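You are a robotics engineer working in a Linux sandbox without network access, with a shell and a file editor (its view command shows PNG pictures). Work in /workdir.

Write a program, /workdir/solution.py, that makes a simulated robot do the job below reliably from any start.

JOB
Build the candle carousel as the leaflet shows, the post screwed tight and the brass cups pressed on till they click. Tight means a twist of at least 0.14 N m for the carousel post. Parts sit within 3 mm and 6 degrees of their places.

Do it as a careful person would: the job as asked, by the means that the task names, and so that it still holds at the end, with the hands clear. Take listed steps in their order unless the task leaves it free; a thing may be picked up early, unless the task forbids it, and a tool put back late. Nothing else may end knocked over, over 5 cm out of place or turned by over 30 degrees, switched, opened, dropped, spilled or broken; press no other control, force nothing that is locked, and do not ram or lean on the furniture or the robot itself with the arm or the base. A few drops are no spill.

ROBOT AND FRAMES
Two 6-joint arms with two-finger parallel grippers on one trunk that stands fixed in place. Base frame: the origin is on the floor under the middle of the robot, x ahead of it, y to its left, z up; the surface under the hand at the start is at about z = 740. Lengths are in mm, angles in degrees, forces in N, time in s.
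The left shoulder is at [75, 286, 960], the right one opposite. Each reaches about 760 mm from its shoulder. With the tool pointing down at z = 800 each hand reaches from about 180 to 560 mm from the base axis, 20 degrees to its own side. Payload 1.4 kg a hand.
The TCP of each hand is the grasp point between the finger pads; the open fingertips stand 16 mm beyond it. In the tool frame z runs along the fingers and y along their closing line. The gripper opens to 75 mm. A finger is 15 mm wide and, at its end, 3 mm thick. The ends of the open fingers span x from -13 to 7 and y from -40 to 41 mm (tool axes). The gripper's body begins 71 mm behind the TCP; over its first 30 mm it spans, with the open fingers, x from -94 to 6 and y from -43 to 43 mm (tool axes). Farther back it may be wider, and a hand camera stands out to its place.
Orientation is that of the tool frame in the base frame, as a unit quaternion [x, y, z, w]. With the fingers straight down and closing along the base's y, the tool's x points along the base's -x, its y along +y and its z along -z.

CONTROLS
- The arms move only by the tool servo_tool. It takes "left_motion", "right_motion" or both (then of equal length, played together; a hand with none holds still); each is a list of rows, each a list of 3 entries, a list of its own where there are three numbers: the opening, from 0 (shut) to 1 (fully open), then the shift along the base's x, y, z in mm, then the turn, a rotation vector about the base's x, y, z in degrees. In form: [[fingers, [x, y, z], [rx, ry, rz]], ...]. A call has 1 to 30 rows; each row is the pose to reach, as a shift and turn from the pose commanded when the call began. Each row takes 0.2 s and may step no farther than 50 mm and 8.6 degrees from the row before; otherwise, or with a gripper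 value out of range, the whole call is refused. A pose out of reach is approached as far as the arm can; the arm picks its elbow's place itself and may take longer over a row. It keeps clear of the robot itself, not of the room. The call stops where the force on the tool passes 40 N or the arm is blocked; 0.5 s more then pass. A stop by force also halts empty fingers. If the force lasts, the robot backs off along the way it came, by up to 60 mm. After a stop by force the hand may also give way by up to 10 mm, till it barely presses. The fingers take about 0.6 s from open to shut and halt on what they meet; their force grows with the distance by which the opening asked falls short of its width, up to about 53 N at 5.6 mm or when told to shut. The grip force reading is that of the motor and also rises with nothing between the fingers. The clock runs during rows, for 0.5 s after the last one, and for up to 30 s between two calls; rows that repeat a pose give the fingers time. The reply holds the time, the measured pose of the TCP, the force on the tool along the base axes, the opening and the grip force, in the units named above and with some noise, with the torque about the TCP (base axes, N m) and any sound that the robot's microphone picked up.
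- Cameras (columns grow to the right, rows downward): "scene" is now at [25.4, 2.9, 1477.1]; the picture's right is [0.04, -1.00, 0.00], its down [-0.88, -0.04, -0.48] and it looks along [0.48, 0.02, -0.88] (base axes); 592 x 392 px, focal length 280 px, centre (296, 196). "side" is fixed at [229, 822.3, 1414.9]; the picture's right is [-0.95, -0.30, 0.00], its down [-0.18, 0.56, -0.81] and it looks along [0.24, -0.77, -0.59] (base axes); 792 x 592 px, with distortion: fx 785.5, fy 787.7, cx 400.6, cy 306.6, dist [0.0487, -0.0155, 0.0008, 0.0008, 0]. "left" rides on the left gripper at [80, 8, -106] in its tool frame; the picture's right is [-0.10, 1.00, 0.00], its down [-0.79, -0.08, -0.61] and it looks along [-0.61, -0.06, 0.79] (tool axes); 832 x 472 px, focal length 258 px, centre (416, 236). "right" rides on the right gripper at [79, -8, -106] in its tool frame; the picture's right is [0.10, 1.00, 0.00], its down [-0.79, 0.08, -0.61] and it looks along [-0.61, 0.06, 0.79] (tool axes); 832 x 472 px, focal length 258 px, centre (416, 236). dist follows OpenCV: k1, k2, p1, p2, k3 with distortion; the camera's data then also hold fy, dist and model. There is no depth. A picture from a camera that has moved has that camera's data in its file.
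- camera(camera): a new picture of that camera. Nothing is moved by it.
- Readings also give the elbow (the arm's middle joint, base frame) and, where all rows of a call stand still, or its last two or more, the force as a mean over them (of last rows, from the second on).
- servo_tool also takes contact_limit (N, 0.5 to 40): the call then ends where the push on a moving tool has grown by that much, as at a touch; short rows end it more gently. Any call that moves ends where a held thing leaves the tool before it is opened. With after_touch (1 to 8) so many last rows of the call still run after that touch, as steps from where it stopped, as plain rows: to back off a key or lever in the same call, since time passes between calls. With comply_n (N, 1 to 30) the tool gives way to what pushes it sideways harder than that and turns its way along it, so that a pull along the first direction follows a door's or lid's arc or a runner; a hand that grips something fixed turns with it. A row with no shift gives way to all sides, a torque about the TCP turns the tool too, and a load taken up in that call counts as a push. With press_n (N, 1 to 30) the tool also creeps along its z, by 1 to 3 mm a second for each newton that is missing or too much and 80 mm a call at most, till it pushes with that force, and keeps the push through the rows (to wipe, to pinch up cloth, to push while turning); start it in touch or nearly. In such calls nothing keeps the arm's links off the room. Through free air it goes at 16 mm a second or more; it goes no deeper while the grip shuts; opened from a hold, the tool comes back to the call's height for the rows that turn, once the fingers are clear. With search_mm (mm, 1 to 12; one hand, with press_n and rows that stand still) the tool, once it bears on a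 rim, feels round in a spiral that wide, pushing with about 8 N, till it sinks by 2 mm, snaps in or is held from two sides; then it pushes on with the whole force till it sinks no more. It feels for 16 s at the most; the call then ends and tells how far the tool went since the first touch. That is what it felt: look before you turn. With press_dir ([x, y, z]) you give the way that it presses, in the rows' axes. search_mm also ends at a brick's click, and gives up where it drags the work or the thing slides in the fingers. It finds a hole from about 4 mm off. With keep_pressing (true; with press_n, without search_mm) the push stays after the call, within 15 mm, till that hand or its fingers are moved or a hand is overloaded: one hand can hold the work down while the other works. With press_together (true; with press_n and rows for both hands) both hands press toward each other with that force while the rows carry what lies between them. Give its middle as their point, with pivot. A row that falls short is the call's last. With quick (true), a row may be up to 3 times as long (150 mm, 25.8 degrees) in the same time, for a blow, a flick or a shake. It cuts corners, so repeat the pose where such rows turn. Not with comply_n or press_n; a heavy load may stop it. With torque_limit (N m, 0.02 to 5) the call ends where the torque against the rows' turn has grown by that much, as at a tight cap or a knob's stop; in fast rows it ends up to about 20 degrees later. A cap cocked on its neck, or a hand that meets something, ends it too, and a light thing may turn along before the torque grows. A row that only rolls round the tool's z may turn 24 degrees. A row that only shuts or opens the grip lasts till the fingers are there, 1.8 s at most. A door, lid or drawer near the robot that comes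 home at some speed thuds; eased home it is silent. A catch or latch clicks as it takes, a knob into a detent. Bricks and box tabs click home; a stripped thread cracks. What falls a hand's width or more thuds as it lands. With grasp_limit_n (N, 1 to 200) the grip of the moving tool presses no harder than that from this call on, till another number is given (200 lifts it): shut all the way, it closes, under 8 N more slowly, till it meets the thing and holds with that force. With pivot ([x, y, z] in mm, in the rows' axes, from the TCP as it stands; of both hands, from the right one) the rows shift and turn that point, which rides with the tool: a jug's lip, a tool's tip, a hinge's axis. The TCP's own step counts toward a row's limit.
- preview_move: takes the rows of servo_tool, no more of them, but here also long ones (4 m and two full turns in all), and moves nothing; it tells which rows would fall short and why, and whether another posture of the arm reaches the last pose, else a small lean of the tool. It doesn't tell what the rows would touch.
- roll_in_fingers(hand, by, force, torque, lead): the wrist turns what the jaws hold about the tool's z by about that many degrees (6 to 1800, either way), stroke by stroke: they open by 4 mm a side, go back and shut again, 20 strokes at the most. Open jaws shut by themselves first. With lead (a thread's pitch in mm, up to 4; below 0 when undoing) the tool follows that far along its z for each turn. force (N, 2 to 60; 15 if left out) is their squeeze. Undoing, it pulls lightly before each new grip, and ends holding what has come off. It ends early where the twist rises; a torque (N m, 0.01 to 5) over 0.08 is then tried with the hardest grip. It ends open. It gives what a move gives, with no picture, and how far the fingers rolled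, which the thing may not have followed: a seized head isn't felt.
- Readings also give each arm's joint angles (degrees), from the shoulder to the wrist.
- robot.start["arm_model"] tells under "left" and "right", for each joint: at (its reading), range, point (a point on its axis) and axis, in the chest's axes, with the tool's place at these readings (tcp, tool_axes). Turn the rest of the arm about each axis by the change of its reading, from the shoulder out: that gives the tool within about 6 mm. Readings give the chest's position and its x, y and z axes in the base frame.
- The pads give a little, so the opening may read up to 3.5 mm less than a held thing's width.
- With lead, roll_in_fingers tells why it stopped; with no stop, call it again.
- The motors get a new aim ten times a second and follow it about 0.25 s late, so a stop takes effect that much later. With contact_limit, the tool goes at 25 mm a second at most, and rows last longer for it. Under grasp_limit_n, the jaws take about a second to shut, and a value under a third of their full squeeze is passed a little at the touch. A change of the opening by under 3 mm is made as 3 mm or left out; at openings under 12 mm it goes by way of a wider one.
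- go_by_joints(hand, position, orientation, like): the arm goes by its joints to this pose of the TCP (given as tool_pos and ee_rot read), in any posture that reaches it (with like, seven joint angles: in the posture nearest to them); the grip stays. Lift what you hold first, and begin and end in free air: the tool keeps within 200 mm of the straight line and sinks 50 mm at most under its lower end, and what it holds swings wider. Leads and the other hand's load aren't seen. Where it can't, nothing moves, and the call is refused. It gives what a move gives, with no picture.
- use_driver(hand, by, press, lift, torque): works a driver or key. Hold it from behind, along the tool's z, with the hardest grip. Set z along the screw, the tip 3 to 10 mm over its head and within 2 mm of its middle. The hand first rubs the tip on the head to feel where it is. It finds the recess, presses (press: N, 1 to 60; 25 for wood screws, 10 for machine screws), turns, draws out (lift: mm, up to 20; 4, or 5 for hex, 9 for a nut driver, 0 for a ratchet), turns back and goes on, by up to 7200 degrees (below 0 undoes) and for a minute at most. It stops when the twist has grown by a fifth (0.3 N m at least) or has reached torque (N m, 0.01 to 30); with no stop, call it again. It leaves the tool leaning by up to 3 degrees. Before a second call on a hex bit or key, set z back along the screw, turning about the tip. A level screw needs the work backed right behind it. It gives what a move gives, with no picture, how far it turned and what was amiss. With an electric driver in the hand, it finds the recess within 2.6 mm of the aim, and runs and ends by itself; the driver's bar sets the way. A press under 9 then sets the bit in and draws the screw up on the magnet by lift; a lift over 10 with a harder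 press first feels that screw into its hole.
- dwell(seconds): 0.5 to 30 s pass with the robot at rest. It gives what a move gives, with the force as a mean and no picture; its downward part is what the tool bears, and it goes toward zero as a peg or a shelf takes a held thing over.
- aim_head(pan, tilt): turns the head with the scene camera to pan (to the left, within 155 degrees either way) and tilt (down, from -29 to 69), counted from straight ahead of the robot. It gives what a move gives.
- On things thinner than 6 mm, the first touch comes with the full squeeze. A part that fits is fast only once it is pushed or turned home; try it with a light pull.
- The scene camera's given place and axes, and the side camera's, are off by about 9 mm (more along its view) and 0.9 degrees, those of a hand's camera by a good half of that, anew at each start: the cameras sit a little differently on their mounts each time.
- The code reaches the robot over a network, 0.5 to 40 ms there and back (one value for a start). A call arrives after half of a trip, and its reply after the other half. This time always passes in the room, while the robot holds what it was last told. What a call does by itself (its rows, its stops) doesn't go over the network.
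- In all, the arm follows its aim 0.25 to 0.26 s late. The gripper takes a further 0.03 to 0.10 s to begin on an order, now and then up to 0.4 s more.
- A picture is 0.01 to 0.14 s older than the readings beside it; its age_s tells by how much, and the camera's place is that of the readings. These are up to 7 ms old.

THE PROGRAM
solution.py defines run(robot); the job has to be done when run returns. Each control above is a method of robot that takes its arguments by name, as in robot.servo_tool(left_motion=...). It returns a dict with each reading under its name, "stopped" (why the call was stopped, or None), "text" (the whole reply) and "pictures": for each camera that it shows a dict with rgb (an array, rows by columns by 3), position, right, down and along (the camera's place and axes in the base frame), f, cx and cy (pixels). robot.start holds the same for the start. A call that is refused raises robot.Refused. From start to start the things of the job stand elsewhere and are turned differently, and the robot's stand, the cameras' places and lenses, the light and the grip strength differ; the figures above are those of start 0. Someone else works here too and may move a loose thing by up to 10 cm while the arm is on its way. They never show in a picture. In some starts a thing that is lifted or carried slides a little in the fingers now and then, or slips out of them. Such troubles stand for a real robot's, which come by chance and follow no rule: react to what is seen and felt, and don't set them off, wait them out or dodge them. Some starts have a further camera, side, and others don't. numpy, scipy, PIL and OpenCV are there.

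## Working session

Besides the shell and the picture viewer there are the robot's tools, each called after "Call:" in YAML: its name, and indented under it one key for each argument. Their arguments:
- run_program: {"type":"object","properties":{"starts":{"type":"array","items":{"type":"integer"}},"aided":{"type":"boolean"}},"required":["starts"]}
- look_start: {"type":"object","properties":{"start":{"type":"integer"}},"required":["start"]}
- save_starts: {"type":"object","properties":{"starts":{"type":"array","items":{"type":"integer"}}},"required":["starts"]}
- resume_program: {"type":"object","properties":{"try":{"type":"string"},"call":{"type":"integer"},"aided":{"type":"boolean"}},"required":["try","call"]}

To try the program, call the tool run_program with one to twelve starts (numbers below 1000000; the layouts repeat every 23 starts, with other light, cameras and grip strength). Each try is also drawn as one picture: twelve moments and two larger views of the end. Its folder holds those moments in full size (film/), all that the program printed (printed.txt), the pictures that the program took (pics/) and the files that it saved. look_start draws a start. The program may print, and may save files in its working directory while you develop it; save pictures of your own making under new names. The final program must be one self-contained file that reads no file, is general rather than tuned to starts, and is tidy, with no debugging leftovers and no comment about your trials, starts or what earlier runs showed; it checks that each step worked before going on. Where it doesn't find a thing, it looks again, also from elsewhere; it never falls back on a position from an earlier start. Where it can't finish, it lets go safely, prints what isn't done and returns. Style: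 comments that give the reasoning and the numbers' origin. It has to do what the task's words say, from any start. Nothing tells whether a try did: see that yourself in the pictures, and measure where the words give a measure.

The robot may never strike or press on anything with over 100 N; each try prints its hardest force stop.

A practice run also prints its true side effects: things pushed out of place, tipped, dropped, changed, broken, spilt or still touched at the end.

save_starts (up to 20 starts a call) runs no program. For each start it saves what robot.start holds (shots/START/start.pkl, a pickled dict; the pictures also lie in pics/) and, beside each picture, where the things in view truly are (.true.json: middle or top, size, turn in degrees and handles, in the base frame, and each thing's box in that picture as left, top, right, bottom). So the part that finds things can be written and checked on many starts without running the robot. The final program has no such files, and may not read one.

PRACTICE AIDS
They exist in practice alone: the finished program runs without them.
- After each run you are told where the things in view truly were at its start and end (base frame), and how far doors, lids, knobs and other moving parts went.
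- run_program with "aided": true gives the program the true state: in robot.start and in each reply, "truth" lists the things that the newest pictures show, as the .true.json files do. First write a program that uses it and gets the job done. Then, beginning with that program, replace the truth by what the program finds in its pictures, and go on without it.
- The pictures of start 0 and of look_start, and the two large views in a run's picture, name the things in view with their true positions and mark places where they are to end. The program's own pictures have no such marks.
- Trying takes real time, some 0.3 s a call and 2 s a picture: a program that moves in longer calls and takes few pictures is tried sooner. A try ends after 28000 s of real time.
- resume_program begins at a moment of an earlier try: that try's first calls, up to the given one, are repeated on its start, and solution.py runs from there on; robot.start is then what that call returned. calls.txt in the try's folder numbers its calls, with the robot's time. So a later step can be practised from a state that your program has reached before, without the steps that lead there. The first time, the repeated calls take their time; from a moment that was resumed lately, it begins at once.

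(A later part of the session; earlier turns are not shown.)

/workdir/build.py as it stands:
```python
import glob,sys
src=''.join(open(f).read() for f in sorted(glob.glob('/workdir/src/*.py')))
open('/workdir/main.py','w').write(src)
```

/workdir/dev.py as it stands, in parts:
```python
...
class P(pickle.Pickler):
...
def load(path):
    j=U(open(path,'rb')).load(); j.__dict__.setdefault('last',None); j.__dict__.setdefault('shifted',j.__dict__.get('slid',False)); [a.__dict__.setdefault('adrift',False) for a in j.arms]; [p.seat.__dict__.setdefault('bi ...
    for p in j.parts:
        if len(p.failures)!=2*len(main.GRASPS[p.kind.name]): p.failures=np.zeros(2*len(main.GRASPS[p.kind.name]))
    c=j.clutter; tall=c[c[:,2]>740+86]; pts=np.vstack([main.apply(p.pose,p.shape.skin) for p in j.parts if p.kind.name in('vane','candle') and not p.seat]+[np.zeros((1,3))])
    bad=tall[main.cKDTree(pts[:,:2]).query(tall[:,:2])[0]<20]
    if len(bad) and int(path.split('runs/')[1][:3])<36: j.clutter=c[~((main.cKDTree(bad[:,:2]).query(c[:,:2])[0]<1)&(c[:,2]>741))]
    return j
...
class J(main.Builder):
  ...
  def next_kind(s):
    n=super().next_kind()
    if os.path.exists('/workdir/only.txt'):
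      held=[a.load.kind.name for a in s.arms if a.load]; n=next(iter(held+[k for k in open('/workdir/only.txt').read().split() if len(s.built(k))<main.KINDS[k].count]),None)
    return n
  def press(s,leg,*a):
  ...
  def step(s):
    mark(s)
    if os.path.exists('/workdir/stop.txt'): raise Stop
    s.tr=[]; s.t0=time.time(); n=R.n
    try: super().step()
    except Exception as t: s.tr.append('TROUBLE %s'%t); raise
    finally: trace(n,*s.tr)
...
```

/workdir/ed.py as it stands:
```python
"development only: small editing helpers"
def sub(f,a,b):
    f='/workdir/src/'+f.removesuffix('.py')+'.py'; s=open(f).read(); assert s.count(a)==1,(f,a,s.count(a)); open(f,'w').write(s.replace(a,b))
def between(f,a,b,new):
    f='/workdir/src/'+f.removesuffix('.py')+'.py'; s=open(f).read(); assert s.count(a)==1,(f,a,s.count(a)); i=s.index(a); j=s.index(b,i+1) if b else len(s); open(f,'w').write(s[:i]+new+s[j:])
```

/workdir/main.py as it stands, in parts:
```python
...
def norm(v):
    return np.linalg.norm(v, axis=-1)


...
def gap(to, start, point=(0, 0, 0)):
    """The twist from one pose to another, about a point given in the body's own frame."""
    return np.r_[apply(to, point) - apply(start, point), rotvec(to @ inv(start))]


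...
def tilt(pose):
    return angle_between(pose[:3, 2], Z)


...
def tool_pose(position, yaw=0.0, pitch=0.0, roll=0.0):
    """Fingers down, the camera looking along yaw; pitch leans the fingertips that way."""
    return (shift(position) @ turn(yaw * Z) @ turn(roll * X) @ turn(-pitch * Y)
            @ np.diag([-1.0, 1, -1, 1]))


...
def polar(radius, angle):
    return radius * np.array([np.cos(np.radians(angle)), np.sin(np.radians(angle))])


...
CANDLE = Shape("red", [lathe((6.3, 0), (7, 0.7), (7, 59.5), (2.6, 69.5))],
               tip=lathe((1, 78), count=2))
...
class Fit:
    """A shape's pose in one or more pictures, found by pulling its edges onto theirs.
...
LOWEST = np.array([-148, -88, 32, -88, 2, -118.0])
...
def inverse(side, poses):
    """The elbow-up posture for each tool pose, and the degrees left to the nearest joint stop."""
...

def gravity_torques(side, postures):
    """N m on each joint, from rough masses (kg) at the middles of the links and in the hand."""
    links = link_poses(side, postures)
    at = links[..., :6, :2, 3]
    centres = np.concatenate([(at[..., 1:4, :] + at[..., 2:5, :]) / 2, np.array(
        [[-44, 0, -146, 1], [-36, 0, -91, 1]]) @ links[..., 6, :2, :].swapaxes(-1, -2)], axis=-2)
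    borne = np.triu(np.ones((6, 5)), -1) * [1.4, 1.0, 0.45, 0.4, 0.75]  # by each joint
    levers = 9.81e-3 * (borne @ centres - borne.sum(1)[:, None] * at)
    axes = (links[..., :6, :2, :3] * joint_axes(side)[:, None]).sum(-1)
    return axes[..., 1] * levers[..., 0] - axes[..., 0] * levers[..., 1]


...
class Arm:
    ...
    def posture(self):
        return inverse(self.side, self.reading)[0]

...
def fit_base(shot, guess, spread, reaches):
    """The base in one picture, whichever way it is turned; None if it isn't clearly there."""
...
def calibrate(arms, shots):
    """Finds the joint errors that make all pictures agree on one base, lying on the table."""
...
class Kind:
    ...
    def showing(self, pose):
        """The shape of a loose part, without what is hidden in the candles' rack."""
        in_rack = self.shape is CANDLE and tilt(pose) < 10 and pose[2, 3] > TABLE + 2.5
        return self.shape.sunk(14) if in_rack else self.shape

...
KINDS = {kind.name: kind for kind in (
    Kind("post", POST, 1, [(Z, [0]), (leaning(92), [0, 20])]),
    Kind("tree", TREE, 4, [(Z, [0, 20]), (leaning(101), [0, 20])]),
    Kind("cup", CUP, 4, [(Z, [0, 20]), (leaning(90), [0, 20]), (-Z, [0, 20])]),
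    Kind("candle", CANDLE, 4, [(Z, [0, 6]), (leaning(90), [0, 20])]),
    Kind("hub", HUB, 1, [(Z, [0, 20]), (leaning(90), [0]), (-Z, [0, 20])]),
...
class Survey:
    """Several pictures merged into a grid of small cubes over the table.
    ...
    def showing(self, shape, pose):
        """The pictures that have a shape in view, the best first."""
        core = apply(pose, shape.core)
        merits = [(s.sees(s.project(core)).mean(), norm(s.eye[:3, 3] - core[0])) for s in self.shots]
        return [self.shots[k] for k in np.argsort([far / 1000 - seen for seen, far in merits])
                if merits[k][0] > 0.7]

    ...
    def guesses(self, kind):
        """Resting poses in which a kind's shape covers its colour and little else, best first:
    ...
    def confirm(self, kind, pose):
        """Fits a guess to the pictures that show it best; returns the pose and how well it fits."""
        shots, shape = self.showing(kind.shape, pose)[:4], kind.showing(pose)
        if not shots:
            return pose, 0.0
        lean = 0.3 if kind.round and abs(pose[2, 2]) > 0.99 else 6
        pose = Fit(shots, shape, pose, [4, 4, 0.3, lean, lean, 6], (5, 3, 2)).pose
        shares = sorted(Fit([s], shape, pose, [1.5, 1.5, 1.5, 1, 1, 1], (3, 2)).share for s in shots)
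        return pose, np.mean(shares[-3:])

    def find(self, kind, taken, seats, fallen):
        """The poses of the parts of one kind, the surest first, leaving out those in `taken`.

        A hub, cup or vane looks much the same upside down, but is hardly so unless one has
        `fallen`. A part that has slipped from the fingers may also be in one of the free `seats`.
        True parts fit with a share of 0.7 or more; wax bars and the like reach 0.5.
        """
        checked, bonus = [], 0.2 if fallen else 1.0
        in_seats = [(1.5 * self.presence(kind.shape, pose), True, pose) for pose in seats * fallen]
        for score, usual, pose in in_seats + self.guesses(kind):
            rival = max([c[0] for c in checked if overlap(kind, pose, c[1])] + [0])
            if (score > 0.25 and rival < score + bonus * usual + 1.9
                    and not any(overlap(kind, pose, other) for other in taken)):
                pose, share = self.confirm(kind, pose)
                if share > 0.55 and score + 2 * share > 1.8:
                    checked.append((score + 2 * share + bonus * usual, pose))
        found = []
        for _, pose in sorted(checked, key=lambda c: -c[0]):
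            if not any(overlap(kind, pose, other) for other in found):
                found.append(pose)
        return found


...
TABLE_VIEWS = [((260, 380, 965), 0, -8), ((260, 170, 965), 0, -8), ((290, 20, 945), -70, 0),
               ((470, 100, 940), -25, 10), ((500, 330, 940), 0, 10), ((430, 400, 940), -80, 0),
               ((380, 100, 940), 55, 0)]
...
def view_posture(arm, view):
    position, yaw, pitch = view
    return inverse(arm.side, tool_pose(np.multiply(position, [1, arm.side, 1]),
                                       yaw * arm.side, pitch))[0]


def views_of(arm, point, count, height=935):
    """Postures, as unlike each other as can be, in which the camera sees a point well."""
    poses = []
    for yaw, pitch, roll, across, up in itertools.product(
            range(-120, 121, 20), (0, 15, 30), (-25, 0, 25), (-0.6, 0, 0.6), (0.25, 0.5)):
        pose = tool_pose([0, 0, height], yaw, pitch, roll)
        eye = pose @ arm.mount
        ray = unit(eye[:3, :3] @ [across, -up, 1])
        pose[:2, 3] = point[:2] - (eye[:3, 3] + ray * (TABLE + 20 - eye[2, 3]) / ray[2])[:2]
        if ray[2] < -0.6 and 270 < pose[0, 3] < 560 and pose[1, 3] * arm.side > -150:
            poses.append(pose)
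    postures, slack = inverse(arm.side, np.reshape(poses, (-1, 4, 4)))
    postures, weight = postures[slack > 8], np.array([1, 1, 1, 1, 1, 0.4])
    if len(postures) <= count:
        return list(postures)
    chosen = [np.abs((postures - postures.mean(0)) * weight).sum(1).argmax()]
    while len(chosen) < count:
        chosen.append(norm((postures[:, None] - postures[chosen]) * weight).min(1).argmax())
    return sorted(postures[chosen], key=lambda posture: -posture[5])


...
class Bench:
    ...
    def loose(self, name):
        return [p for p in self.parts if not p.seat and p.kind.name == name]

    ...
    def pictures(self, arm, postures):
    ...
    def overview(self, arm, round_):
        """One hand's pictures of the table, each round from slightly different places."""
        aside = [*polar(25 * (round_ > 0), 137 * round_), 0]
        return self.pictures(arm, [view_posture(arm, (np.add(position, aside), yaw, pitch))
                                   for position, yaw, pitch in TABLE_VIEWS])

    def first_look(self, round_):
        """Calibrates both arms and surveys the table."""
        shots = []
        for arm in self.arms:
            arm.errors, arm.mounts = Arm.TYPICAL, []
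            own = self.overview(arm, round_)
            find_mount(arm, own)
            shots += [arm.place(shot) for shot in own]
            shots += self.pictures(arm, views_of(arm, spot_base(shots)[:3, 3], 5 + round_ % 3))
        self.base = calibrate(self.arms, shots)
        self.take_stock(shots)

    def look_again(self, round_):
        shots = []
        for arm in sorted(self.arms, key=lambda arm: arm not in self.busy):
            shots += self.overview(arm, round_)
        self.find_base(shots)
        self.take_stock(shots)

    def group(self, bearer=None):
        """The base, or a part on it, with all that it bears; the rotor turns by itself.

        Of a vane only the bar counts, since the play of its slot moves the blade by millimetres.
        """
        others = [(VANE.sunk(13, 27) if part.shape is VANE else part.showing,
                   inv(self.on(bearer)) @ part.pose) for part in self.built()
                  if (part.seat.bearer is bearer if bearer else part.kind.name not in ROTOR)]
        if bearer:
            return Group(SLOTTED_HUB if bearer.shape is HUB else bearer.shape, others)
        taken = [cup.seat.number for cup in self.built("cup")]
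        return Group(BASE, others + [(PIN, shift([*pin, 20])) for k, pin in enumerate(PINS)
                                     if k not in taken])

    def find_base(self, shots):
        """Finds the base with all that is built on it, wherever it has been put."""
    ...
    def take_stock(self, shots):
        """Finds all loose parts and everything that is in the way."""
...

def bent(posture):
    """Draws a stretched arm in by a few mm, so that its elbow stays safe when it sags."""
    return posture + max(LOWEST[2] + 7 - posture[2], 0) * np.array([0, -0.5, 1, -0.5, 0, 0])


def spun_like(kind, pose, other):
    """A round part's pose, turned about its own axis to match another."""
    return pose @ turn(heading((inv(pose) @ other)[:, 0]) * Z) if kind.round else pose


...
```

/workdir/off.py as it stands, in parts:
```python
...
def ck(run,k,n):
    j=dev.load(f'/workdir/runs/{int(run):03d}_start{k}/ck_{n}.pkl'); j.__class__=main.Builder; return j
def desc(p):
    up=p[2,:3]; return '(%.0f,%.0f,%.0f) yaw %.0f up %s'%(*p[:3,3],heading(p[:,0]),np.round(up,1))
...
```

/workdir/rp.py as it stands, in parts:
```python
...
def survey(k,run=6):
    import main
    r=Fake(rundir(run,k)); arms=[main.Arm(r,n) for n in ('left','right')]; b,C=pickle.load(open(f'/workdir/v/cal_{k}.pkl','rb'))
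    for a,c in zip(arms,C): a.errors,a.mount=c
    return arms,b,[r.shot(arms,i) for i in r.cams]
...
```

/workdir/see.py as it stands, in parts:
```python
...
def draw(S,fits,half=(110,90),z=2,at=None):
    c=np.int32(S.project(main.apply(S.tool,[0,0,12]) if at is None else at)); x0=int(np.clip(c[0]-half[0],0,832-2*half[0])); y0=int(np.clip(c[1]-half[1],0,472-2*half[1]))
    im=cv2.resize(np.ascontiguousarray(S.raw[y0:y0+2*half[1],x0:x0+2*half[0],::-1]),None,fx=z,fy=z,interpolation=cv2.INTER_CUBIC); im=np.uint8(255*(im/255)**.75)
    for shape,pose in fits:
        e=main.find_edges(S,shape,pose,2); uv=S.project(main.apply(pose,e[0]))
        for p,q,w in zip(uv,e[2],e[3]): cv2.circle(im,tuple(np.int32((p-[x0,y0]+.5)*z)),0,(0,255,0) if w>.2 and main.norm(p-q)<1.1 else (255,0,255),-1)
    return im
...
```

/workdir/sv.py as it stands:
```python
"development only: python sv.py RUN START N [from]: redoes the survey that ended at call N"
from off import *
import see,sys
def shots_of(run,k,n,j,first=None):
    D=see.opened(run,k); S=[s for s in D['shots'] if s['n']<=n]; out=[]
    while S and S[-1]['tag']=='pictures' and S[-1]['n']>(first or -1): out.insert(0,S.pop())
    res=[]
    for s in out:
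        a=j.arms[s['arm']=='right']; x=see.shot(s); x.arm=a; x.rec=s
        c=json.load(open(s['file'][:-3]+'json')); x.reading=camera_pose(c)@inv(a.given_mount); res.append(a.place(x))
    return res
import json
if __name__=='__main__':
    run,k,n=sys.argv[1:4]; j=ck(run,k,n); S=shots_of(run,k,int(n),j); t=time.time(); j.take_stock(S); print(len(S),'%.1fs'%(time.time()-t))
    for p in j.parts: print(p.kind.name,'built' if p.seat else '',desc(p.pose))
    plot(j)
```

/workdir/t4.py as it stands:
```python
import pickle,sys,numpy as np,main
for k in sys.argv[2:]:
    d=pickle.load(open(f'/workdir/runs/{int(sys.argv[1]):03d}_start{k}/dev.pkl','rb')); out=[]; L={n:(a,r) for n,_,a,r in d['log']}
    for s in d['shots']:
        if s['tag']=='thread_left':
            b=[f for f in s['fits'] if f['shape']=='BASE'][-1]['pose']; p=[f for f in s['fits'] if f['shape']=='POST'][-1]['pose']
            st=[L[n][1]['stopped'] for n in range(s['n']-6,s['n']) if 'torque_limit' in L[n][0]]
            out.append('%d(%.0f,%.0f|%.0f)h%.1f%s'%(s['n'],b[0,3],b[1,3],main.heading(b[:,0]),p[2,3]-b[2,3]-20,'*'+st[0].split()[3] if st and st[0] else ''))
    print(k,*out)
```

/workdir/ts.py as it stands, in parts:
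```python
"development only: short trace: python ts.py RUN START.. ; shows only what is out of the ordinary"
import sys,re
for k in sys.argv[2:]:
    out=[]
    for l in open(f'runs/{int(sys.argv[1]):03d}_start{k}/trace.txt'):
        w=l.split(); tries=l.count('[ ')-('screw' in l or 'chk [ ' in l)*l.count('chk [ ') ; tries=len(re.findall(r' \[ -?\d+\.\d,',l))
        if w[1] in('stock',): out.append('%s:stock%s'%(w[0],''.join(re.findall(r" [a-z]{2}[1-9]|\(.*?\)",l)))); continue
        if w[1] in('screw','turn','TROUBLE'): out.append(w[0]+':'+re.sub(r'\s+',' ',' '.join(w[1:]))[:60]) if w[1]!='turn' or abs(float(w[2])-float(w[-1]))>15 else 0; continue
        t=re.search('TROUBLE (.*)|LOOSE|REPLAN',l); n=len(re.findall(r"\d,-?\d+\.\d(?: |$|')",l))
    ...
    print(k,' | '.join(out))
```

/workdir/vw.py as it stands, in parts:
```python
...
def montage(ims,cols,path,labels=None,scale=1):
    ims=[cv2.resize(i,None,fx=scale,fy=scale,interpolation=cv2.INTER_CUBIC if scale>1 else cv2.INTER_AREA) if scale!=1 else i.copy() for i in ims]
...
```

```bash
cd /workdir; export OMP_NUM_THREADS=1 OPENBLAS_NUM_THREADS=1; cat > e.py <<'E'
from ed import *
between('f_parts','''        shots, shape = self.showing(kind.shape, pose)[:4]''','''        return pose, np.mean(shares[-3:])''','''        shots = self.showing(kind.shape, pose)[:4]
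        if not shots:
            return pose, 0.0
        lean = 0.3 if kind.round and abs(pose[2, 2]) > 0.99 else 6
        rise = 4 if kind.shape is CANDLE else 0.3  # it may stand in its rack or on the table
        pose = Fit(shots, kind.showing(pose), pose, [4, 4, rise, lean, lean, 6], (5, 3, 2)).pose
        shares = sorted(Fit([shot], kind.showing(pose), pose, [1.5, 1.5, 1.5, 1, 1, 1], (3, 2)).share
                        for shot in shots)
''')
between('i_bench','''        """One hand's pictures of the table, each round''','''    def first_look''','''        """One hand's pictures of the table, each round from somewhat different places."""
        aside = np.array([*polar(min(15 * round_, 45), 137 * round_), 0])
        return self.pictures(arm, [view_posture(arm, (position + aside, yaw, pitch))
                                   for position, yaw, pitch in TABLE_VIEWS])

''')
E
python e.py; python build.py; cat > e.py <<'E'
from off import *
import sv
for side in (1,):
  class A: side=1
  print([round(min(inverse(1,tool_pose(np.add(p,[*polar(45,a),0]),y,t))[1] for a in range(0,360,30))) for p,y,t in TABLE_VIEWS])
for k in (9,13,20,22,6):
    run=sorted(glob.glob(f'runs/*_start{k}/ck_50.pkl'))[-1][5:8]; j=ck(run,k,50); S=sv.shots_of(run,k,50,j); t=time.time(); j.take_stock(S)
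    print(k,len(j.parts),'%.0fs'%(time.time()-t),[round(p.pose[2,3]-740,1) for p in j.loose('candle')],[round(tilt(p.pose)) for p in j.parts if p.kind.round and tilt(p.pose)>3])
    if k==13: dev.R=None; dev.P(open(f'runs/{run}_start13/ck_50.pkl','wb')).dump(j)
E
python e.py
```

```text
[9, 8, 5, -18, -18, 10, 10]
9 20 19s [np.float64(4.5), np.float64(7.6), np.float64(2.2), np.float64(-3.9)] []
13 20 14s [np.float64(4.5), np.float64(6.1), np.float64(4.5), np.float64(4.3)] []
20 20 16s [np.float64(2.9), np.float64(4.2), np.float64(2.8), np.float64(4.4)] []
22 20 17s [np.float64(4.3), np.float64(3.8), np.float64(4.0), np.float64(4.1)] []
6 20 18s [np.float64(6.5), np.float64(4.1), np.float64(5.8), np.float64(4.8)] []
```

```bash
cd /workdir; export OMP_NUM_THREADS=1 OPENBLAS_NUM_THREADS=1; cat > e.py <<'E'
from ed import *
sub('f_parts','''        rise = 4 if kind.shape is CANDLE else 0.3  # it may stand in its rack or on the table
''','')
sub('f_parts','[4, 4, rise, lean, lean, 6]','[4, 4, 0.3, lean, lean, 6]')
between('j_handle','def bent(','def spun_like(','')
sub('d_arm','def gravity_torques(','''def bent(posture):
    """Draws a stretched arm in by a few mm, so that its elbow stays safe when it sags."""
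    return posture + max(LOWEST[2] + 7 - posture[2], 0) * np.array([0, -0.5, 1, -0.5, 0, 0])


def gravity_torques(''')
between('i_bench','''    return inverse(arm.side, tool_pose(np.multiply(position''','def views_of','''    pose = tool_pose(np.multiply(position, [1, arm.side, 1]), yaw * arm.side, pitch)
    return bent(inverse(arm.side, pose)[0])


''')
E
python e.py; python build.py; cat > e.py <<'E'
from off import *
import sv,see,vw
k=9; run=sorted(glob.glob(f'runs/*_start{k}/ck_50.pkl'))[-1][5:8]; j=ck(run,k,50); S=sv.shots_of(run,k,50,j); survey=Survey(S); kind=KINDS['candle']
print([desc(p.pose) for p in j.loose('candle')])
for score,usual,pose in survey.guesses(kind):
    if usual and score>.5:
        for h in (0,6):
            p=pose.copy(); p[2,3]=740+h; p,share=survey.confirm(kind,p); print('%.2f'%score,pose[2,3],h,'%.2f'%share,desc(p))
true=[p for p in j.loose('candle') if abs(p.pose[1,3]+169)<9][0].pose
sh=survey.showing(CANDLE,true)[:4]
vw.montage([see.draw(s,[(CANDLE,true)],(70,60),3,true[:3,3]+35*Z) for s in sh],4,'v/a.png',['']*8)
E
python e.py
```

```text
['(481,-301,746) yaw 5 up [0. 0. 1.]', '(475,-169,746) yaw -0 up [0. 0. 1.]', '(476,-256,746) yaw 10 up [ 0. -0.  1.]', '(471,-213,746) yaw 1 up [ 0. -0.  1.]']
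0.84 746.0 0 0.65 (472,-169,740) yaw -0 up [0. 0. 1.]
0.84 746.0 6 0.57 (475,-169,746) yaw -0 up [0. 0. 1.]
0.79 746.0 0 0.71 (481,-301,740) yaw 2 up [-0. -0.  1.]
0.79 746.0 6 0.94 (481,-301,746) yaw 6 up [0. 0. 1.]
0.72 746.0 0 0.61 (472,-211,740) yaw 4 up [ 0. -0.  1.]
0.72 746.0 6 0.89 (471,-213,746) yaw 7 up [0. 0. 1.]
0.72 746.0 0 0.61 (476,-256,740) yaw 2 up [ 0. -0.  1.]
0.72 746.0 6 0.90 (476,-256,746) yaw 9 up [0. 0. 1.]
0.51 740.0 0 0.23 (432,139,740) yaw -0 up [-0. -0.  1.]
0.51 740.0 6 0.16 (434,140,746) yaw -0 up [-0. -0.  1.]
```

View /workdir/v/a.png

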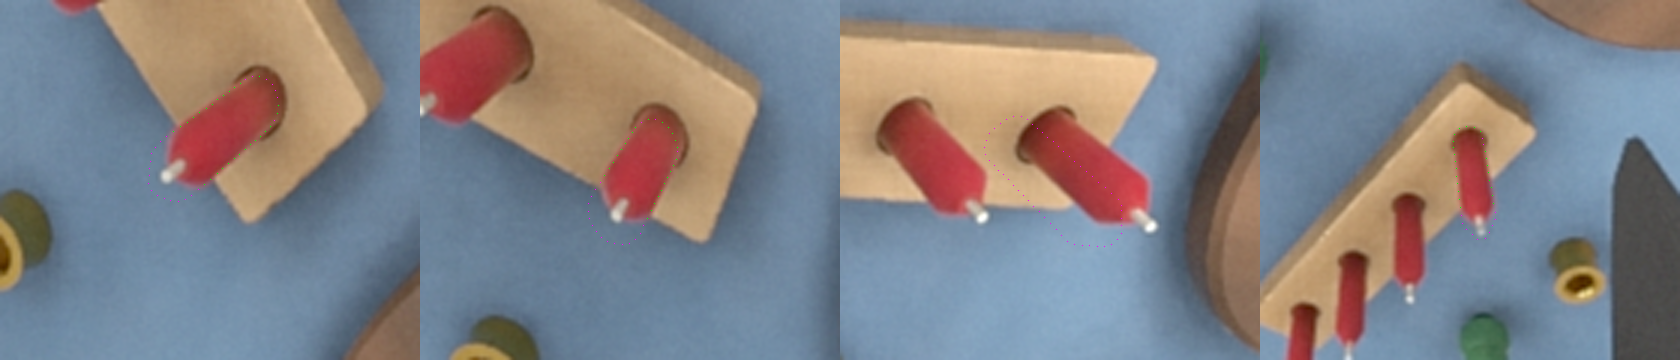

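```bash
cd /workdir; export OMP_NUM_THREADS=1 OPENBLAS_NUM_THREADS=1; cat > e.py <<'E'
from off import *
import sv,sys,pickle
rows=[]
for k in sys.argv[2:]:
    run=sorted(glob.glob(f'runs/*_start{k}/ck_50.pkl'))[-1][5:8]; j=ck(run,k,50); S=sv.shots_of(run,k,50,j)
    for i,s in enumerate(S):
        f=fit_base(s,j.base,[20,20,20,3,3,0.1],(16,11,7,5,3))
        if f: rows.append([int(k),i%12,s.arm.side,*inverse(s.arm.side,s.reading)[0],*gap(f.pose,j.base)])
pickle.dump(rows,open(sys.argv[1],'wb'))
E
(python e.py v/r1.pkl 0 1 2 3 4 5 6 7 8 9 10 11 &  python e.py v/r2.pkl 12 13 14 15 16 17 18 19 20 21 22; wait); python - <<'E'
import pickle,numpy as np
np.set_printoptions(precision=1,suppress=True,linewidth=190)
a=np.array(pickle.load(open('v/r1.pkl','rb'))+pickle.load(open('v/r2.pkl','rb'))); e=np.linalg.norm(a[:,9:12],axis=1)
for v in range(8):
    m=a[:,1]==v if v<7 else a[:,1]>=7; print(v,m.sum(),'q',np.median(a[m,3:9]*np.c_[np.ones((m.sum(),6))],0),'err med %.1f 90%% %.1f max %.1f'%(np.median(e[m]),np.percentile(e[m],90),e[m].max()))
for r,x in zip(a[e>6],e[e>6]): print(r[:3].astype(int),r[3:9],r[9:],'%.0f'%x)
E
```

```text
0 41 q [-16.7   3.8 106.1  77.7  92.1 -16.3] err med 1.0 90% 1.9 max 2.9
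1 32 q [ 25.9   7.3 102.1  77.7  86.7  25.7] err med 1.8 90% 2.7 max 4.5
2 46 q [ 52.6  29.8  74.6  75.6  89.9 -17.1] err med 1.6 90% 3.1 max 6.2
3 44 q [26.1 45.4 49.2 75.3 90.2  0.8] err med 1.2 90% 2.3 max 3.0
4 30 q [-3.6 40.6 58.2 71.5 89.5 -3.7] err med 1.0 90% 1.9 max 6.2
5 8 q [ -8.4  24.9  83.5  71.7  89.9 -88.4] err med 1.6 90% 8.1 max 21.1
6 38 q [25.2 24.7 83.6 71.7 89.9 80.1] err med 1.5 90% 3.7 max 6.0
7 230 q [ 38.1  24.8  86.1  53.9  90.3 -23. ] err med 1.0 90% 2.4 max 5.3
[ 6  5 -1] [ -8.5  24.9  83.5  71.6  89.9 -88.2] [ -0.8  12.5 -16.9  -1.3   4.2  13.4] 21
[ 8  2 -1] [ 52.4  30.1  74.2  75.9  89.9 -17.1] [ 5.6 -0.1 -2.7 -1.3  1.5 -3.1] 6
[12  4  1] [-3.7 40.9 57.5 72.  89.3 -3.6] [ 2.8 -5.2 -2.1  1.1  1.7 -4.9] 6
```

```bash
cd /workdir; export OMP_NUM_THREADS=1 OPENBLAS_NUM_THREADS=1; cat > e.py <<'E'
from ed import *
sub('f_parts','shots = self.showing(kind.shape, pose)[:4]','shots = self.showing(kind.shape, pose)[:5]')
sub('f_parts','if share > 0.55 and score + 2 * share > 1.8:','if share > (0.45 if usual else 0.6) and score + 2 * share > 1.8:')
between('i_bench','''        self.base = calibrate(self.arms, shots)''','''    def group(''','''        self.base = calibrate(self.arms, shots)
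        self.survey(shots, round_)

    def overviews(self, round_):
        return [shot for arm in sorted(self.arms, key=lambda arm: arm not in self.busy)
                for shot in self.overview(arm, round_)]

    def look_again(self, round_):
        shots = self.overviews(round_)
        self.find_base(shots)
        self.survey(shots, round_)

    def survey(self, shots, round_):
        """Takes stock; if a part is missing, once more with pictures from elsewhere added."""
        self.take_stock(shots)
        if len(self.parts) < sum(kind.count for kind in KINDS.values()):
            self.take_stock(shots + self.overviews(round_ + 4))

''')
E
python e.py; python build.py; python -c "import main"; echo post > only.txt; cat solution.py
```

```text
import sys; sys.path.insert(0,'/workdir')
import dev
def run(robot): dev.go(robot)
```

Call:
run_program:
  starts: [1,17,19]

```text
start 1: the program ran to its end; ended at 232 s after 120 calls; force stops 0; side effects: none; picture: runs/037_start1/film.png
truly, at the start (base frame, mm): carousel base middle [450.0, -5.0, 757.0], turned -90.0 degrees; red taper candle middle [540.0, -201.0, 785.0], turned -89.0 degrees; wax fir tree middle [286.0, -150.0, 768.0], turned 39.0 degrees; red taper candle middle [541.0, -246.0, 785.0], turned -89.0 degrees; wax fir tree middle [409.0, -147.0, 768.0], turned 135.0 degrees; red taper candle middle [542.0, -291.0, 785.0], turned -89.0 degrees; wax fir tree middle [404.0, -200.0, 768.0], turned -164.0 degrees; red taper candle middle [542.0, -336.0, 785.0], turned -89.0 degrees; wax fir tree middle [364.0, -296.0, 768.0], turned 32.0 degrees; rotor hub middle [282.0, 90.0, 755.0], turned -90.0 degrees; rotor vane middle [592.0, 93.0, 750.0], turned 82.0 degrees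; rotor vane middle [274.0, 194.0, 750.0], turned 113.0 degrees; rotor vane middle [588.0, 351.0, 750.0], turned -95.0 degrees; rotor vane middle [434.0, 178.0, 764.0], turned -90.0 degrees; rotor vane middle [490.0, 178.0, 764.0], turned -90.0 degrees; rotor vane middle [362.0, 268.0, 750.0], turned 75.0 degrees
truly, at the end (base frame, mm): carousel base middle [450.0, -5.0, 757.0], turned -90.0 degrees; red taper candle middle [540.0, -201.0, 785.0], turned -89.0 degrees; wax fir tree middle [286.0, -150.0, 768.0], turned 39.0 degrees; red taper candle middle [541.0, -246.0, 785.0], turned -89.0 degrees; wax fir tree middle [409.0, -147.0, 768.0], turned 135.0 degrees; red taper candle middle [542.0, -291.0, 785.0], turned -89.0 degrees; wax fir tree middle [404.0, -200.0, 768.0], turned -164.0 degrees; red taper candle middle [542.0, -336.0, 785.0], turned -89.0 degrees; wax fir tree middle [364.0, -296.0, 768.0], turned 32.0 degrees; rotor hub middle [282.0, 90.0, 755.0], turned -90.0 degrees; rotor vane middle [592.0, 93.0, 750.0], turned 82.0 degrees; rotor vane middle [274.0, 194.0, 750.0], turned 113.0 degrees; rotor vane middle [588.0, 351.0, 750.0], turned -95.0 degrees; rotor vane middle [434.0, 178.0, 764.0], turned -90.0 degrees; rotor vane middle [490.0, 178.0, 764.0], turned -90.0 degrees; rotor vane middle [362.0, 268.0, 750.0], turned 75.0 degrees
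built [1, 0, 0, 0, 0, 0]

start 17: the program ran to its end; ended at 206 s after 107 calls; force stops 0; side effects: none; picture: runs/037_start17/film.png
truly, at the start (base frame, mm): carousel base middle [500.0, 45.0, 757.0], turned -90.0 degrees; red taper candle middle [557.0, -148.0, 785.0], turned -83.0 degrees; wax fir tree middle [727.0, -244.0, 768.0], turned -174.0 degrees; red taper candle middle [562.0, -193.0, 785.0], turned -83.0 degrees; wax fir tree middle [367.0, -233.0, 768.0], turned 21.0 degrees; red taper candle middle [567.0, -238.0, 785.0], turned -83.0 degrees; wax fir tree middle [673.0, 0.0, 768.0], turned -168.0 degrees; red taper candle middle [572.0, -282.0, 785.0], turned -83.0 degrees; wax fir tree middle [433.0, -108.0, 768.0], turned -131.0 degrees; rotor hub middle [318.0, 215.0, 755.0], turned 23.0 degrees; rotor vane middle [484.0, 346.0, 764.0], turned 90.0 degrees; rotor vane middle [540.0, 346.0, 764.0], turned 90.0 degrees; rotor vane middle [687.0, 357.0, 750.0], turned -82.0 degrees; rotor vane middle [352.0, 327.0, 750.0], turned 103.0 degrees; rotor vane middle [540.0, 228.0, 764.0], turned -90.0 degrees; rotor vane middle [631.0, 191.0, 750.0], turned 174.0 degrees
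truly, at the end (base frame, mm): carousel base middle [500.0, 45.0, 757.0], turned -90.0 degrees; red taper candle middle [557.0, -148.0, 785.0], turned -83.0 degrees; wax fir tree middle [727.0, -244.0, 768.0], turned -174.0 degrees; red taper candle middle [562.0, -193.0, 785.0], turned -83.0 degrees; wax fir tree middle [367.0, -233.0, 768.0], turned 21.0 degrees; red taper candle middle [567.0, -238.0, 785.0], turned -83.0 degrees; wax fir tree middle [673.0, 0.0, 768.0], turned -168.0 degrees; red taper candle middle [572.0, -282.0, 785.0], turned -83.0 degrees; wax fir tree middle [433.0, -108.0, 768.0], turned -131.0 degrees; rotor hub middle [318.0, 215.0, 755.0], turned 23.0 degrees; rotor vane middle [484.0, 346.0, 764.0], turned 90.0 degrees; rotor vane middle [540.0, 346.0, 764.0], turned 90.0 degrees; rotor vane middle [687.0, 357.0, 750.0], turned -82.0 degrees; rotor vane middle [352.0, 327.0, 750.0], turned 103.0 degrees; rotor vane middle [540.0, 228.0, 764.0], turned -90.0 degrees; rotor vane middle [631.0, 191.0, 750.0], turned 174.0 degrees
built [1, 0, 0, 0, 0, 0]

start 19: the program ran to its end; ended at 208 s after 109 calls; force stops 0; side effects: none; picture: runs/037_start19/film.png
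truly, at the start (base frame, mm): carousel base middle [280.0, 38.0, 757.0], turned 91.0 degrees; red taper candle middle [466.0, -218.0, 785.0], turned -93.0 degrees; wax fir tree middle [280.0, -293.0, 768.0], turned 1.0 degrees; red taper candle middle [463.0, -263.0, 785.0], turned -93.0 degrees; wax fir tree middle [519.0, -59.0, 768.0], turned 10.0 degrees; red taper candle middle [460.0, -308.0, 785.0], turned -93.0 degrees; wax fir tree middle [532.0, -206.0, 768.0], turned 99.0 degrees; red taper candle middle [458.0, -353.0, 785.0], turned -93.0 degrees; wax fir tree middle [530.0, -268.0, 768.0], turned -80.0 degrees; rotor hub middle [438.0, -54.0, 755.0], turned -178.0 degrees; rotor vane middle [516.0, 65.0, 750.0], turned -31.0 degrees; rotor vane middle [440.0, 335.0, 750.0], turned 31.0 degrees; rotor vane middle [692.0, 258.0, 750.0], turned 17.0 degrees; rotor vane middle [245.0, 267.0, 750.0], turned 115.0 degrees; rotor vane middle [421.0, 174.0, 764.0], turned -92.0 degrees; rotor vane middle [510.0, 158.0, 750.0], turned 0.0 degrees
truly, at the end (base frame, mm): carousel base middle [280.0, 38.0, 757.0], turned 91.0 degrees; red taper candle middle [466.0, -218.0, 785.0], turned -93.0 degrees; wax fir tree middle [280.0, -293.0, 768.0], turned 1.0 degrees; red taper candle middle [463.0, -263.0, 785.0], turned -93.0 degrees; wax fir tree middle [519.0, -59.0, 768.0], turned 10.0 degrees; red taper candle middle [460.0, -308.0, 785.0], turned -93.0 degrees; wax fir tree middle [532.0, -206.0, 768.0], turned 99.0 degrees; red taper candle middle [458.0, -353.0, 785.0], turned -93.0 degrees; wax fir tree middle [530.0, -268.0, 768.0], turned -80.0 degrees; rotor hub middle [438.0, -54.0, 755.0], turned -178.0 degrees; rotor vane middle [516.0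, 65.0, 750.0], turned -31.0 degrees; rotor vane middle [440.0, 335.0, 750.0], turned 31.0 degrees; rotor vane middle [692.0, 258.0, 750.0], turned 17.0 degrees; rotor vane middle [245.0, 267.0, 750.0], turned 115.0 degrees; rotor vane middle [421.0, 174.0, 764.0], turned -92.0 degrees; rotor vane middle [510.0, 158.0, 750.0], turned 0.0 degrees
built [1, 0, 0, 0, 0, 0]
```

```bash
cd /workdir; python - <<'E'
s=open('dev.py').read()
s=s.replace("""<main.KINDS[k].count]),None)
""","""<main.KINDS[k].count]),None if s.tight else 'tree')
""")
s=s.replace("""    if os.path.exists('/workdir/stop.txt'): raise Stop""","""    if os.path.exists('/workdir/stop.txt') and eval(open('/workdir/stop.txt').read()): raise Stop""")
open('dev.py','w').write(s)
E
rm only.txt; echo "s.tight" > stop.txt
```

```text
(no output)
```

Call:
run_program:
  starts: [24,40,42]

```text
start 24: the program ran to its end; ended at 344 s after 169 calls; force stops 0; side effects: none; picture: runs/038_start24/film.png
truly, at the start (base frame, mm): carousel base middle [450.0, -5.0, 757.0], turned -90.0 degrees; red taper candle middle [540.0, -201.0, 785.0], turned -89.0 degrees; wax fir tree middle [286.0, -150.0, 768.0], turned 39.0 degrees; red taper candle middle [541.0, -246.0, 785.0], turned -89.0 degrees; wax fir tree middle [409.0, -147.0, 768.0], turned 135.0 degrees; red taper candle middle [542.0, -291.0, 785.0], turned -89.0 degrees; wax fir tree middle [404.0, -200.0, 768.0], turned -164.0 degrees; red taper candle middle [542.0, -336.0, 785.0], turned -89.0 degrees; wax fir tree middle [364.0, -296.0, 768.0], turned 32.0 degrees; rotor hub middle [282.0, 90.0, 755.0], turned -90.0 degrees; rotor vane middle [592.0, 93.0, 750.0], turned 82.0 degrees; rotor vane middle [274.0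, 194.0, 750.0], turned 113.0 degrees; rotor vane middle [588.0, 351.0, 750.0], turned -95.0 degrees; rotor vane middle [434.0, 178.0, 764.0], turned -90.0 degrees; rotor vane middle [490.0, 178.0, 764.0], turned -90.0 degrees; rotor vane middle [362.0, 268.0, 750.0], turned 75.0 degrees
truly, at the end (base frame, mm): carousel base middle [452.0, -4.0, 757.0], turned -89.0 degrees; red taper candle middle [540.0, -201.0, 785.0], turned -89.0 degrees; wax fir tree middle [286.0, -150.0, 768.0], turned 39.0 degrees; red taper candle middle [541.0, -246.0, 785.0], turned -89.0 degrees; wax fir tree middle [409.0, -147.0, 768.0], turned 135.0 degrees; red taper candle middle [542.0, -291.0, 785.0], turned -89.0 degrees; wax fir tree middle [404.0, -200.0, 768.0], turned -164.0 degrees; red taper candle middle [542.0, -336.0, 785.0], turned -89.0 degrees; wax fir tree middle [364.0, -296.0, 768.0], turned 32.0 degrees; rotor hub middle [282.0, 90.0, 755.0], turned -90.0 degrees; rotor vane middle [592.0, 93.0, 750.0], turned 82.0 degrees; rotor vane middle [274.0, 194.0, 750.0], turned 113.0 degrees; rotor vane middle [588.0, 351.0, 750.0], turned -95.0 degrees; rotor vane middle [434.0, 178.0, 764.0], turned -90.0 degrees; rotor vane middle [490.0, 178.0, 764.0], turned -90.0 degrees; rotor vane middle [362.0, 268.0, 750.0], turned 75.0 degrees
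stopped [1, 0, 0, 0, 0, 0]

start 40: the program ran to its end; ended at 359 s after 182 calls; force stops 0; side effects: none; picture: runs/038_start40/film.png
truly, at the start (base frame, mm): carousel base middle [500.0, 45.0, 757.0], turned -90.0 degrees; red taper candle middle [557.0, -148.0, 785.0], turned -83.0 degrees; wax fir tree middle [727.0, -244.0, 768.0], turned -174.0 degrees; red taper candle middle [562.0, -193.0, 785.0], turned -83.0 degrees; wax fir tree middle [367.0, -233.0, 768.0], turned 21.0 degrees; red taper candle middle [567.0, -238.0, 785.0], turned -83.0 degrees; wax fir tree middle [673.0, 0.0, 768.0], turned -168.0 degrees; red taper candle middle [572.0, -282.0, 785.0], turned -83.0 degrees; wax fir tree middle [433.0, -108.0, 768.0], turned -131.0 degrees; rotor hub middle [318.0, 215.0, 755.0], turned 23.0 degrees; rotor vane middle [484.0, 346.0, 764.0], turned 90.0 degrees; rotor vane middle [540.0, 346.0, 764.0], turned 90.0 degrees; rotor vane middle [687.0, 357.0, 750.0], turned -82.0 degrees; rotor vane middle [352.0, 327.0, 750.0], turned 103.0 degrees; rotor vane middle [540.0, 228.0, 764.0], turned -90.0 degrees; rotor vane middle [631.0, 191.0, 750.0], turned 174.0 degrees
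truly, at the end (base frame, mm): carousel base middle [453.0, 42.0, 757.0], turned -89.0 degrees; red taper candle middle [557.0, -148.0, 785.0], turned -83.0 degrees; wax fir tree middle [727.0, -244.0, 768.0], turned -174.0 degrees; red taper candle middle [562.0, -193.0, 785.0], turned -83.0 degrees; wax fir tree middle [367.0, -233.0, 768.0], turned 21.0 degrees; red taper candle middle [567.0, -238.0, 785.0], turned -83.0 degrees; wax fir tree middle [673.0, 0.0, 768.0], turned -168.0 degrees; red taper candle middle [572.0, -282.0, 785.0], turned -83.0 degrees; wax fir tree middle [433.0, -108.0, 768.0], turned -131.0 degrees; rotor hub middle [318.0, 215.0, 755.0], turned 23.0 degrees; rotor vane middle [484.0, 346.0, 764.0], turned 90.0 degrees; rotor vane middle [540.0, 346.0, 764.0], turned 90.0 degrees; rotor vane middle [687.0, 357.0, 750.0], turned -82.0 degrees; rotor vane middle [352.0, 327.0, 750.0], turned 103.0 degrees; rotor vane middle [540.0, 228.0, 764.0], turned -90.0 degrees; rotor vane middle [631.0, 191.0, 750.0], turned 174.0 degrees
stopped [1, 0, 0, 0, 0, 0]

start 42: the program ran to its end; ended at 333 s after 175 calls; force stops 0; side effects: none; picture: runs/038_start42/film.png
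truly, at the start (base frame, mm): carousel base middle [280.0, 38.0, 757.0], turned 91.0 degrees; red taper candle middle [466.0, -218.0, 785.0], turned -93.0 degrees; wax fir tree middle [280.0, -293.0, 768.0], turned 1.0 degrees; red taper candle middle [463.0, -263.0, 785.0], turned -93.0 degrees; wax fir tree middle [519.0, -59.0, 768.0], turned 10.0 degrees; red taper candle middle [460.0, -308.0, 785.0], turned -93.0 degrees; wax fir tree middle [532.0, -206.0, 768.0], turned 99.0 degrees; red taper candle middle [458.0, -353.0, 785.0], turned -93.0 degrees; wax fir tree middle [530.0, -268.0, 768.0], turned -80.0 degrees; rotor hub middle [438.0, -54.0, 755.0], turned -178.0 degrees; rotor vane middle [516.0, 65.0, 750.0], turned -31.0 degrees; rotor vane middle [440.0, 335.0, 750.0], turned 31.0 degrees; rotor vane middle [692.0, 258.0, 750.0], turned 17.0 degrees; rotor vane middle [245.0, 267.0, 750.0], turned 115.0 degrees; rotor vane middle [421.0, 174.0, 764.0], turned -92.0 degrees; rotor vane middle [510.0, 158.0, 750.0], turned 0.0 degrees
truly, at the end (base frame, mm): carousel base middle [318.0, 40.0, 757.0], turned 93.0 degrees; red taper candle middle [466.0, -218.0, 785.0], turned -93.0 degrees; wax fir tree middle [280.0, -293.0, 768.0], turned 1.0 degrees; red taper candle middle [463.0, -263.0, 785.0], turned -93.0 degrees; wax fir tree middle [519.0, -59.0, 768.0], turned 10.0 degrees; red taper candle middle [460.0, -308.0, 785.0], turned -93.0 degrees; wax fir tree middle [532.0, -206.0, 768.0], turned 99.0 degrees; red taper candle middle [458.0, -353.0, 785.0], turned -93.0 degrees; wax fir tree middle [530.0, -268.0, 768.0], turned -80.0 degrees; rotor hub middle [438.0, -54.0, 755.0], turned -178.0 degrees; rotor vane middle [516.0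, 65.0, 750.0], turned -31.0 degrees; rotor vane middle [440.0, 335.0, 750.0], turned 31.0 degrees; rotor vane middle [692.0, 258.0, 750.0], turned 17.0 degrees; rotor vane middle [245.0, 267.0, 750.0], turned 115.0 degrees; rotor vane middle [421.0, 174.0, 764.0], turned -92.0 degrees; rotor vane middle [510.0, 158.0, 750.0], turned 0.0 degrees
stopped [1, 0, 0, 0, 0, 0]
```

```bash
cd /workdir; export OMP_NUM_THREADS=1 OPENBLAS_NUM_THREADS=1; python t4.py 38 24 40 42; python ts.py 38 24 40 42
```

```text
24 92(448,-5|-0)h5.4 94(449,-4|-0)h5.0 104(448,-6|-0)h4.4 111(448,-5|-0)h3.9 119(448,-5|-0)h3.3 127(448,-6|-0)h2.7 135(448,-5|-0)h2.1 143(449,-4|-0)h1.5 153(448,-5|-0)h1.0 161(448,-5|-0)h0.5 168(450,-4|1)h-0.1*30
40 72(498,44|0)h5.3 74(499,45|0)h5.0 81(498,43|-0)h4.7 89(498,43|-0)h4.0 98(498,43|-0)h3.4 107(498,43|-0)h2.9 115(498,43|-0)h2.4 123(498,43|-0)h1.8 131(498,43|-0)h1.4 139(498,43|-0)h0.6 148(498,44|-1)h0.1 156(497,45|0)h-0.0*4 170(452,42|-0)h0.3 172(452,42|-0)h0.2 181(452,41|1)h0.3*3
42 75(278,39|1)h5.6 77(278,38|1)h5.5 88(278,39|2)h5.0 99(278,38|2)h4.2 111(279,38|2)h3.6 122(278,39|2)h2.9 132(279,38|2)h2.1 143(278,38|1)h1.3 152(278,38|2)h0.7*24 163(317,41|2)h0.0 165(317,41|2)h0.2 174(316,40|4)h0.3*2
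24 50:stock po1 tr4 cu4 ca4 hu1 va6 | 89:screw [1.9 3.3 1. ]
40 50:stock po1 tr4 cu4 ca4 hu1 va6 | 69:screw [-45.5 -0.7 -0.2] | 168:screw [ 0.9 -1.2 0.8]
42 50:stock po1 tr4 cu4 ca4 hu1 va6 | 72:screw [36.5 1.8 0.7] | 161:screw [ 0.9 -1.2 1.6]
```

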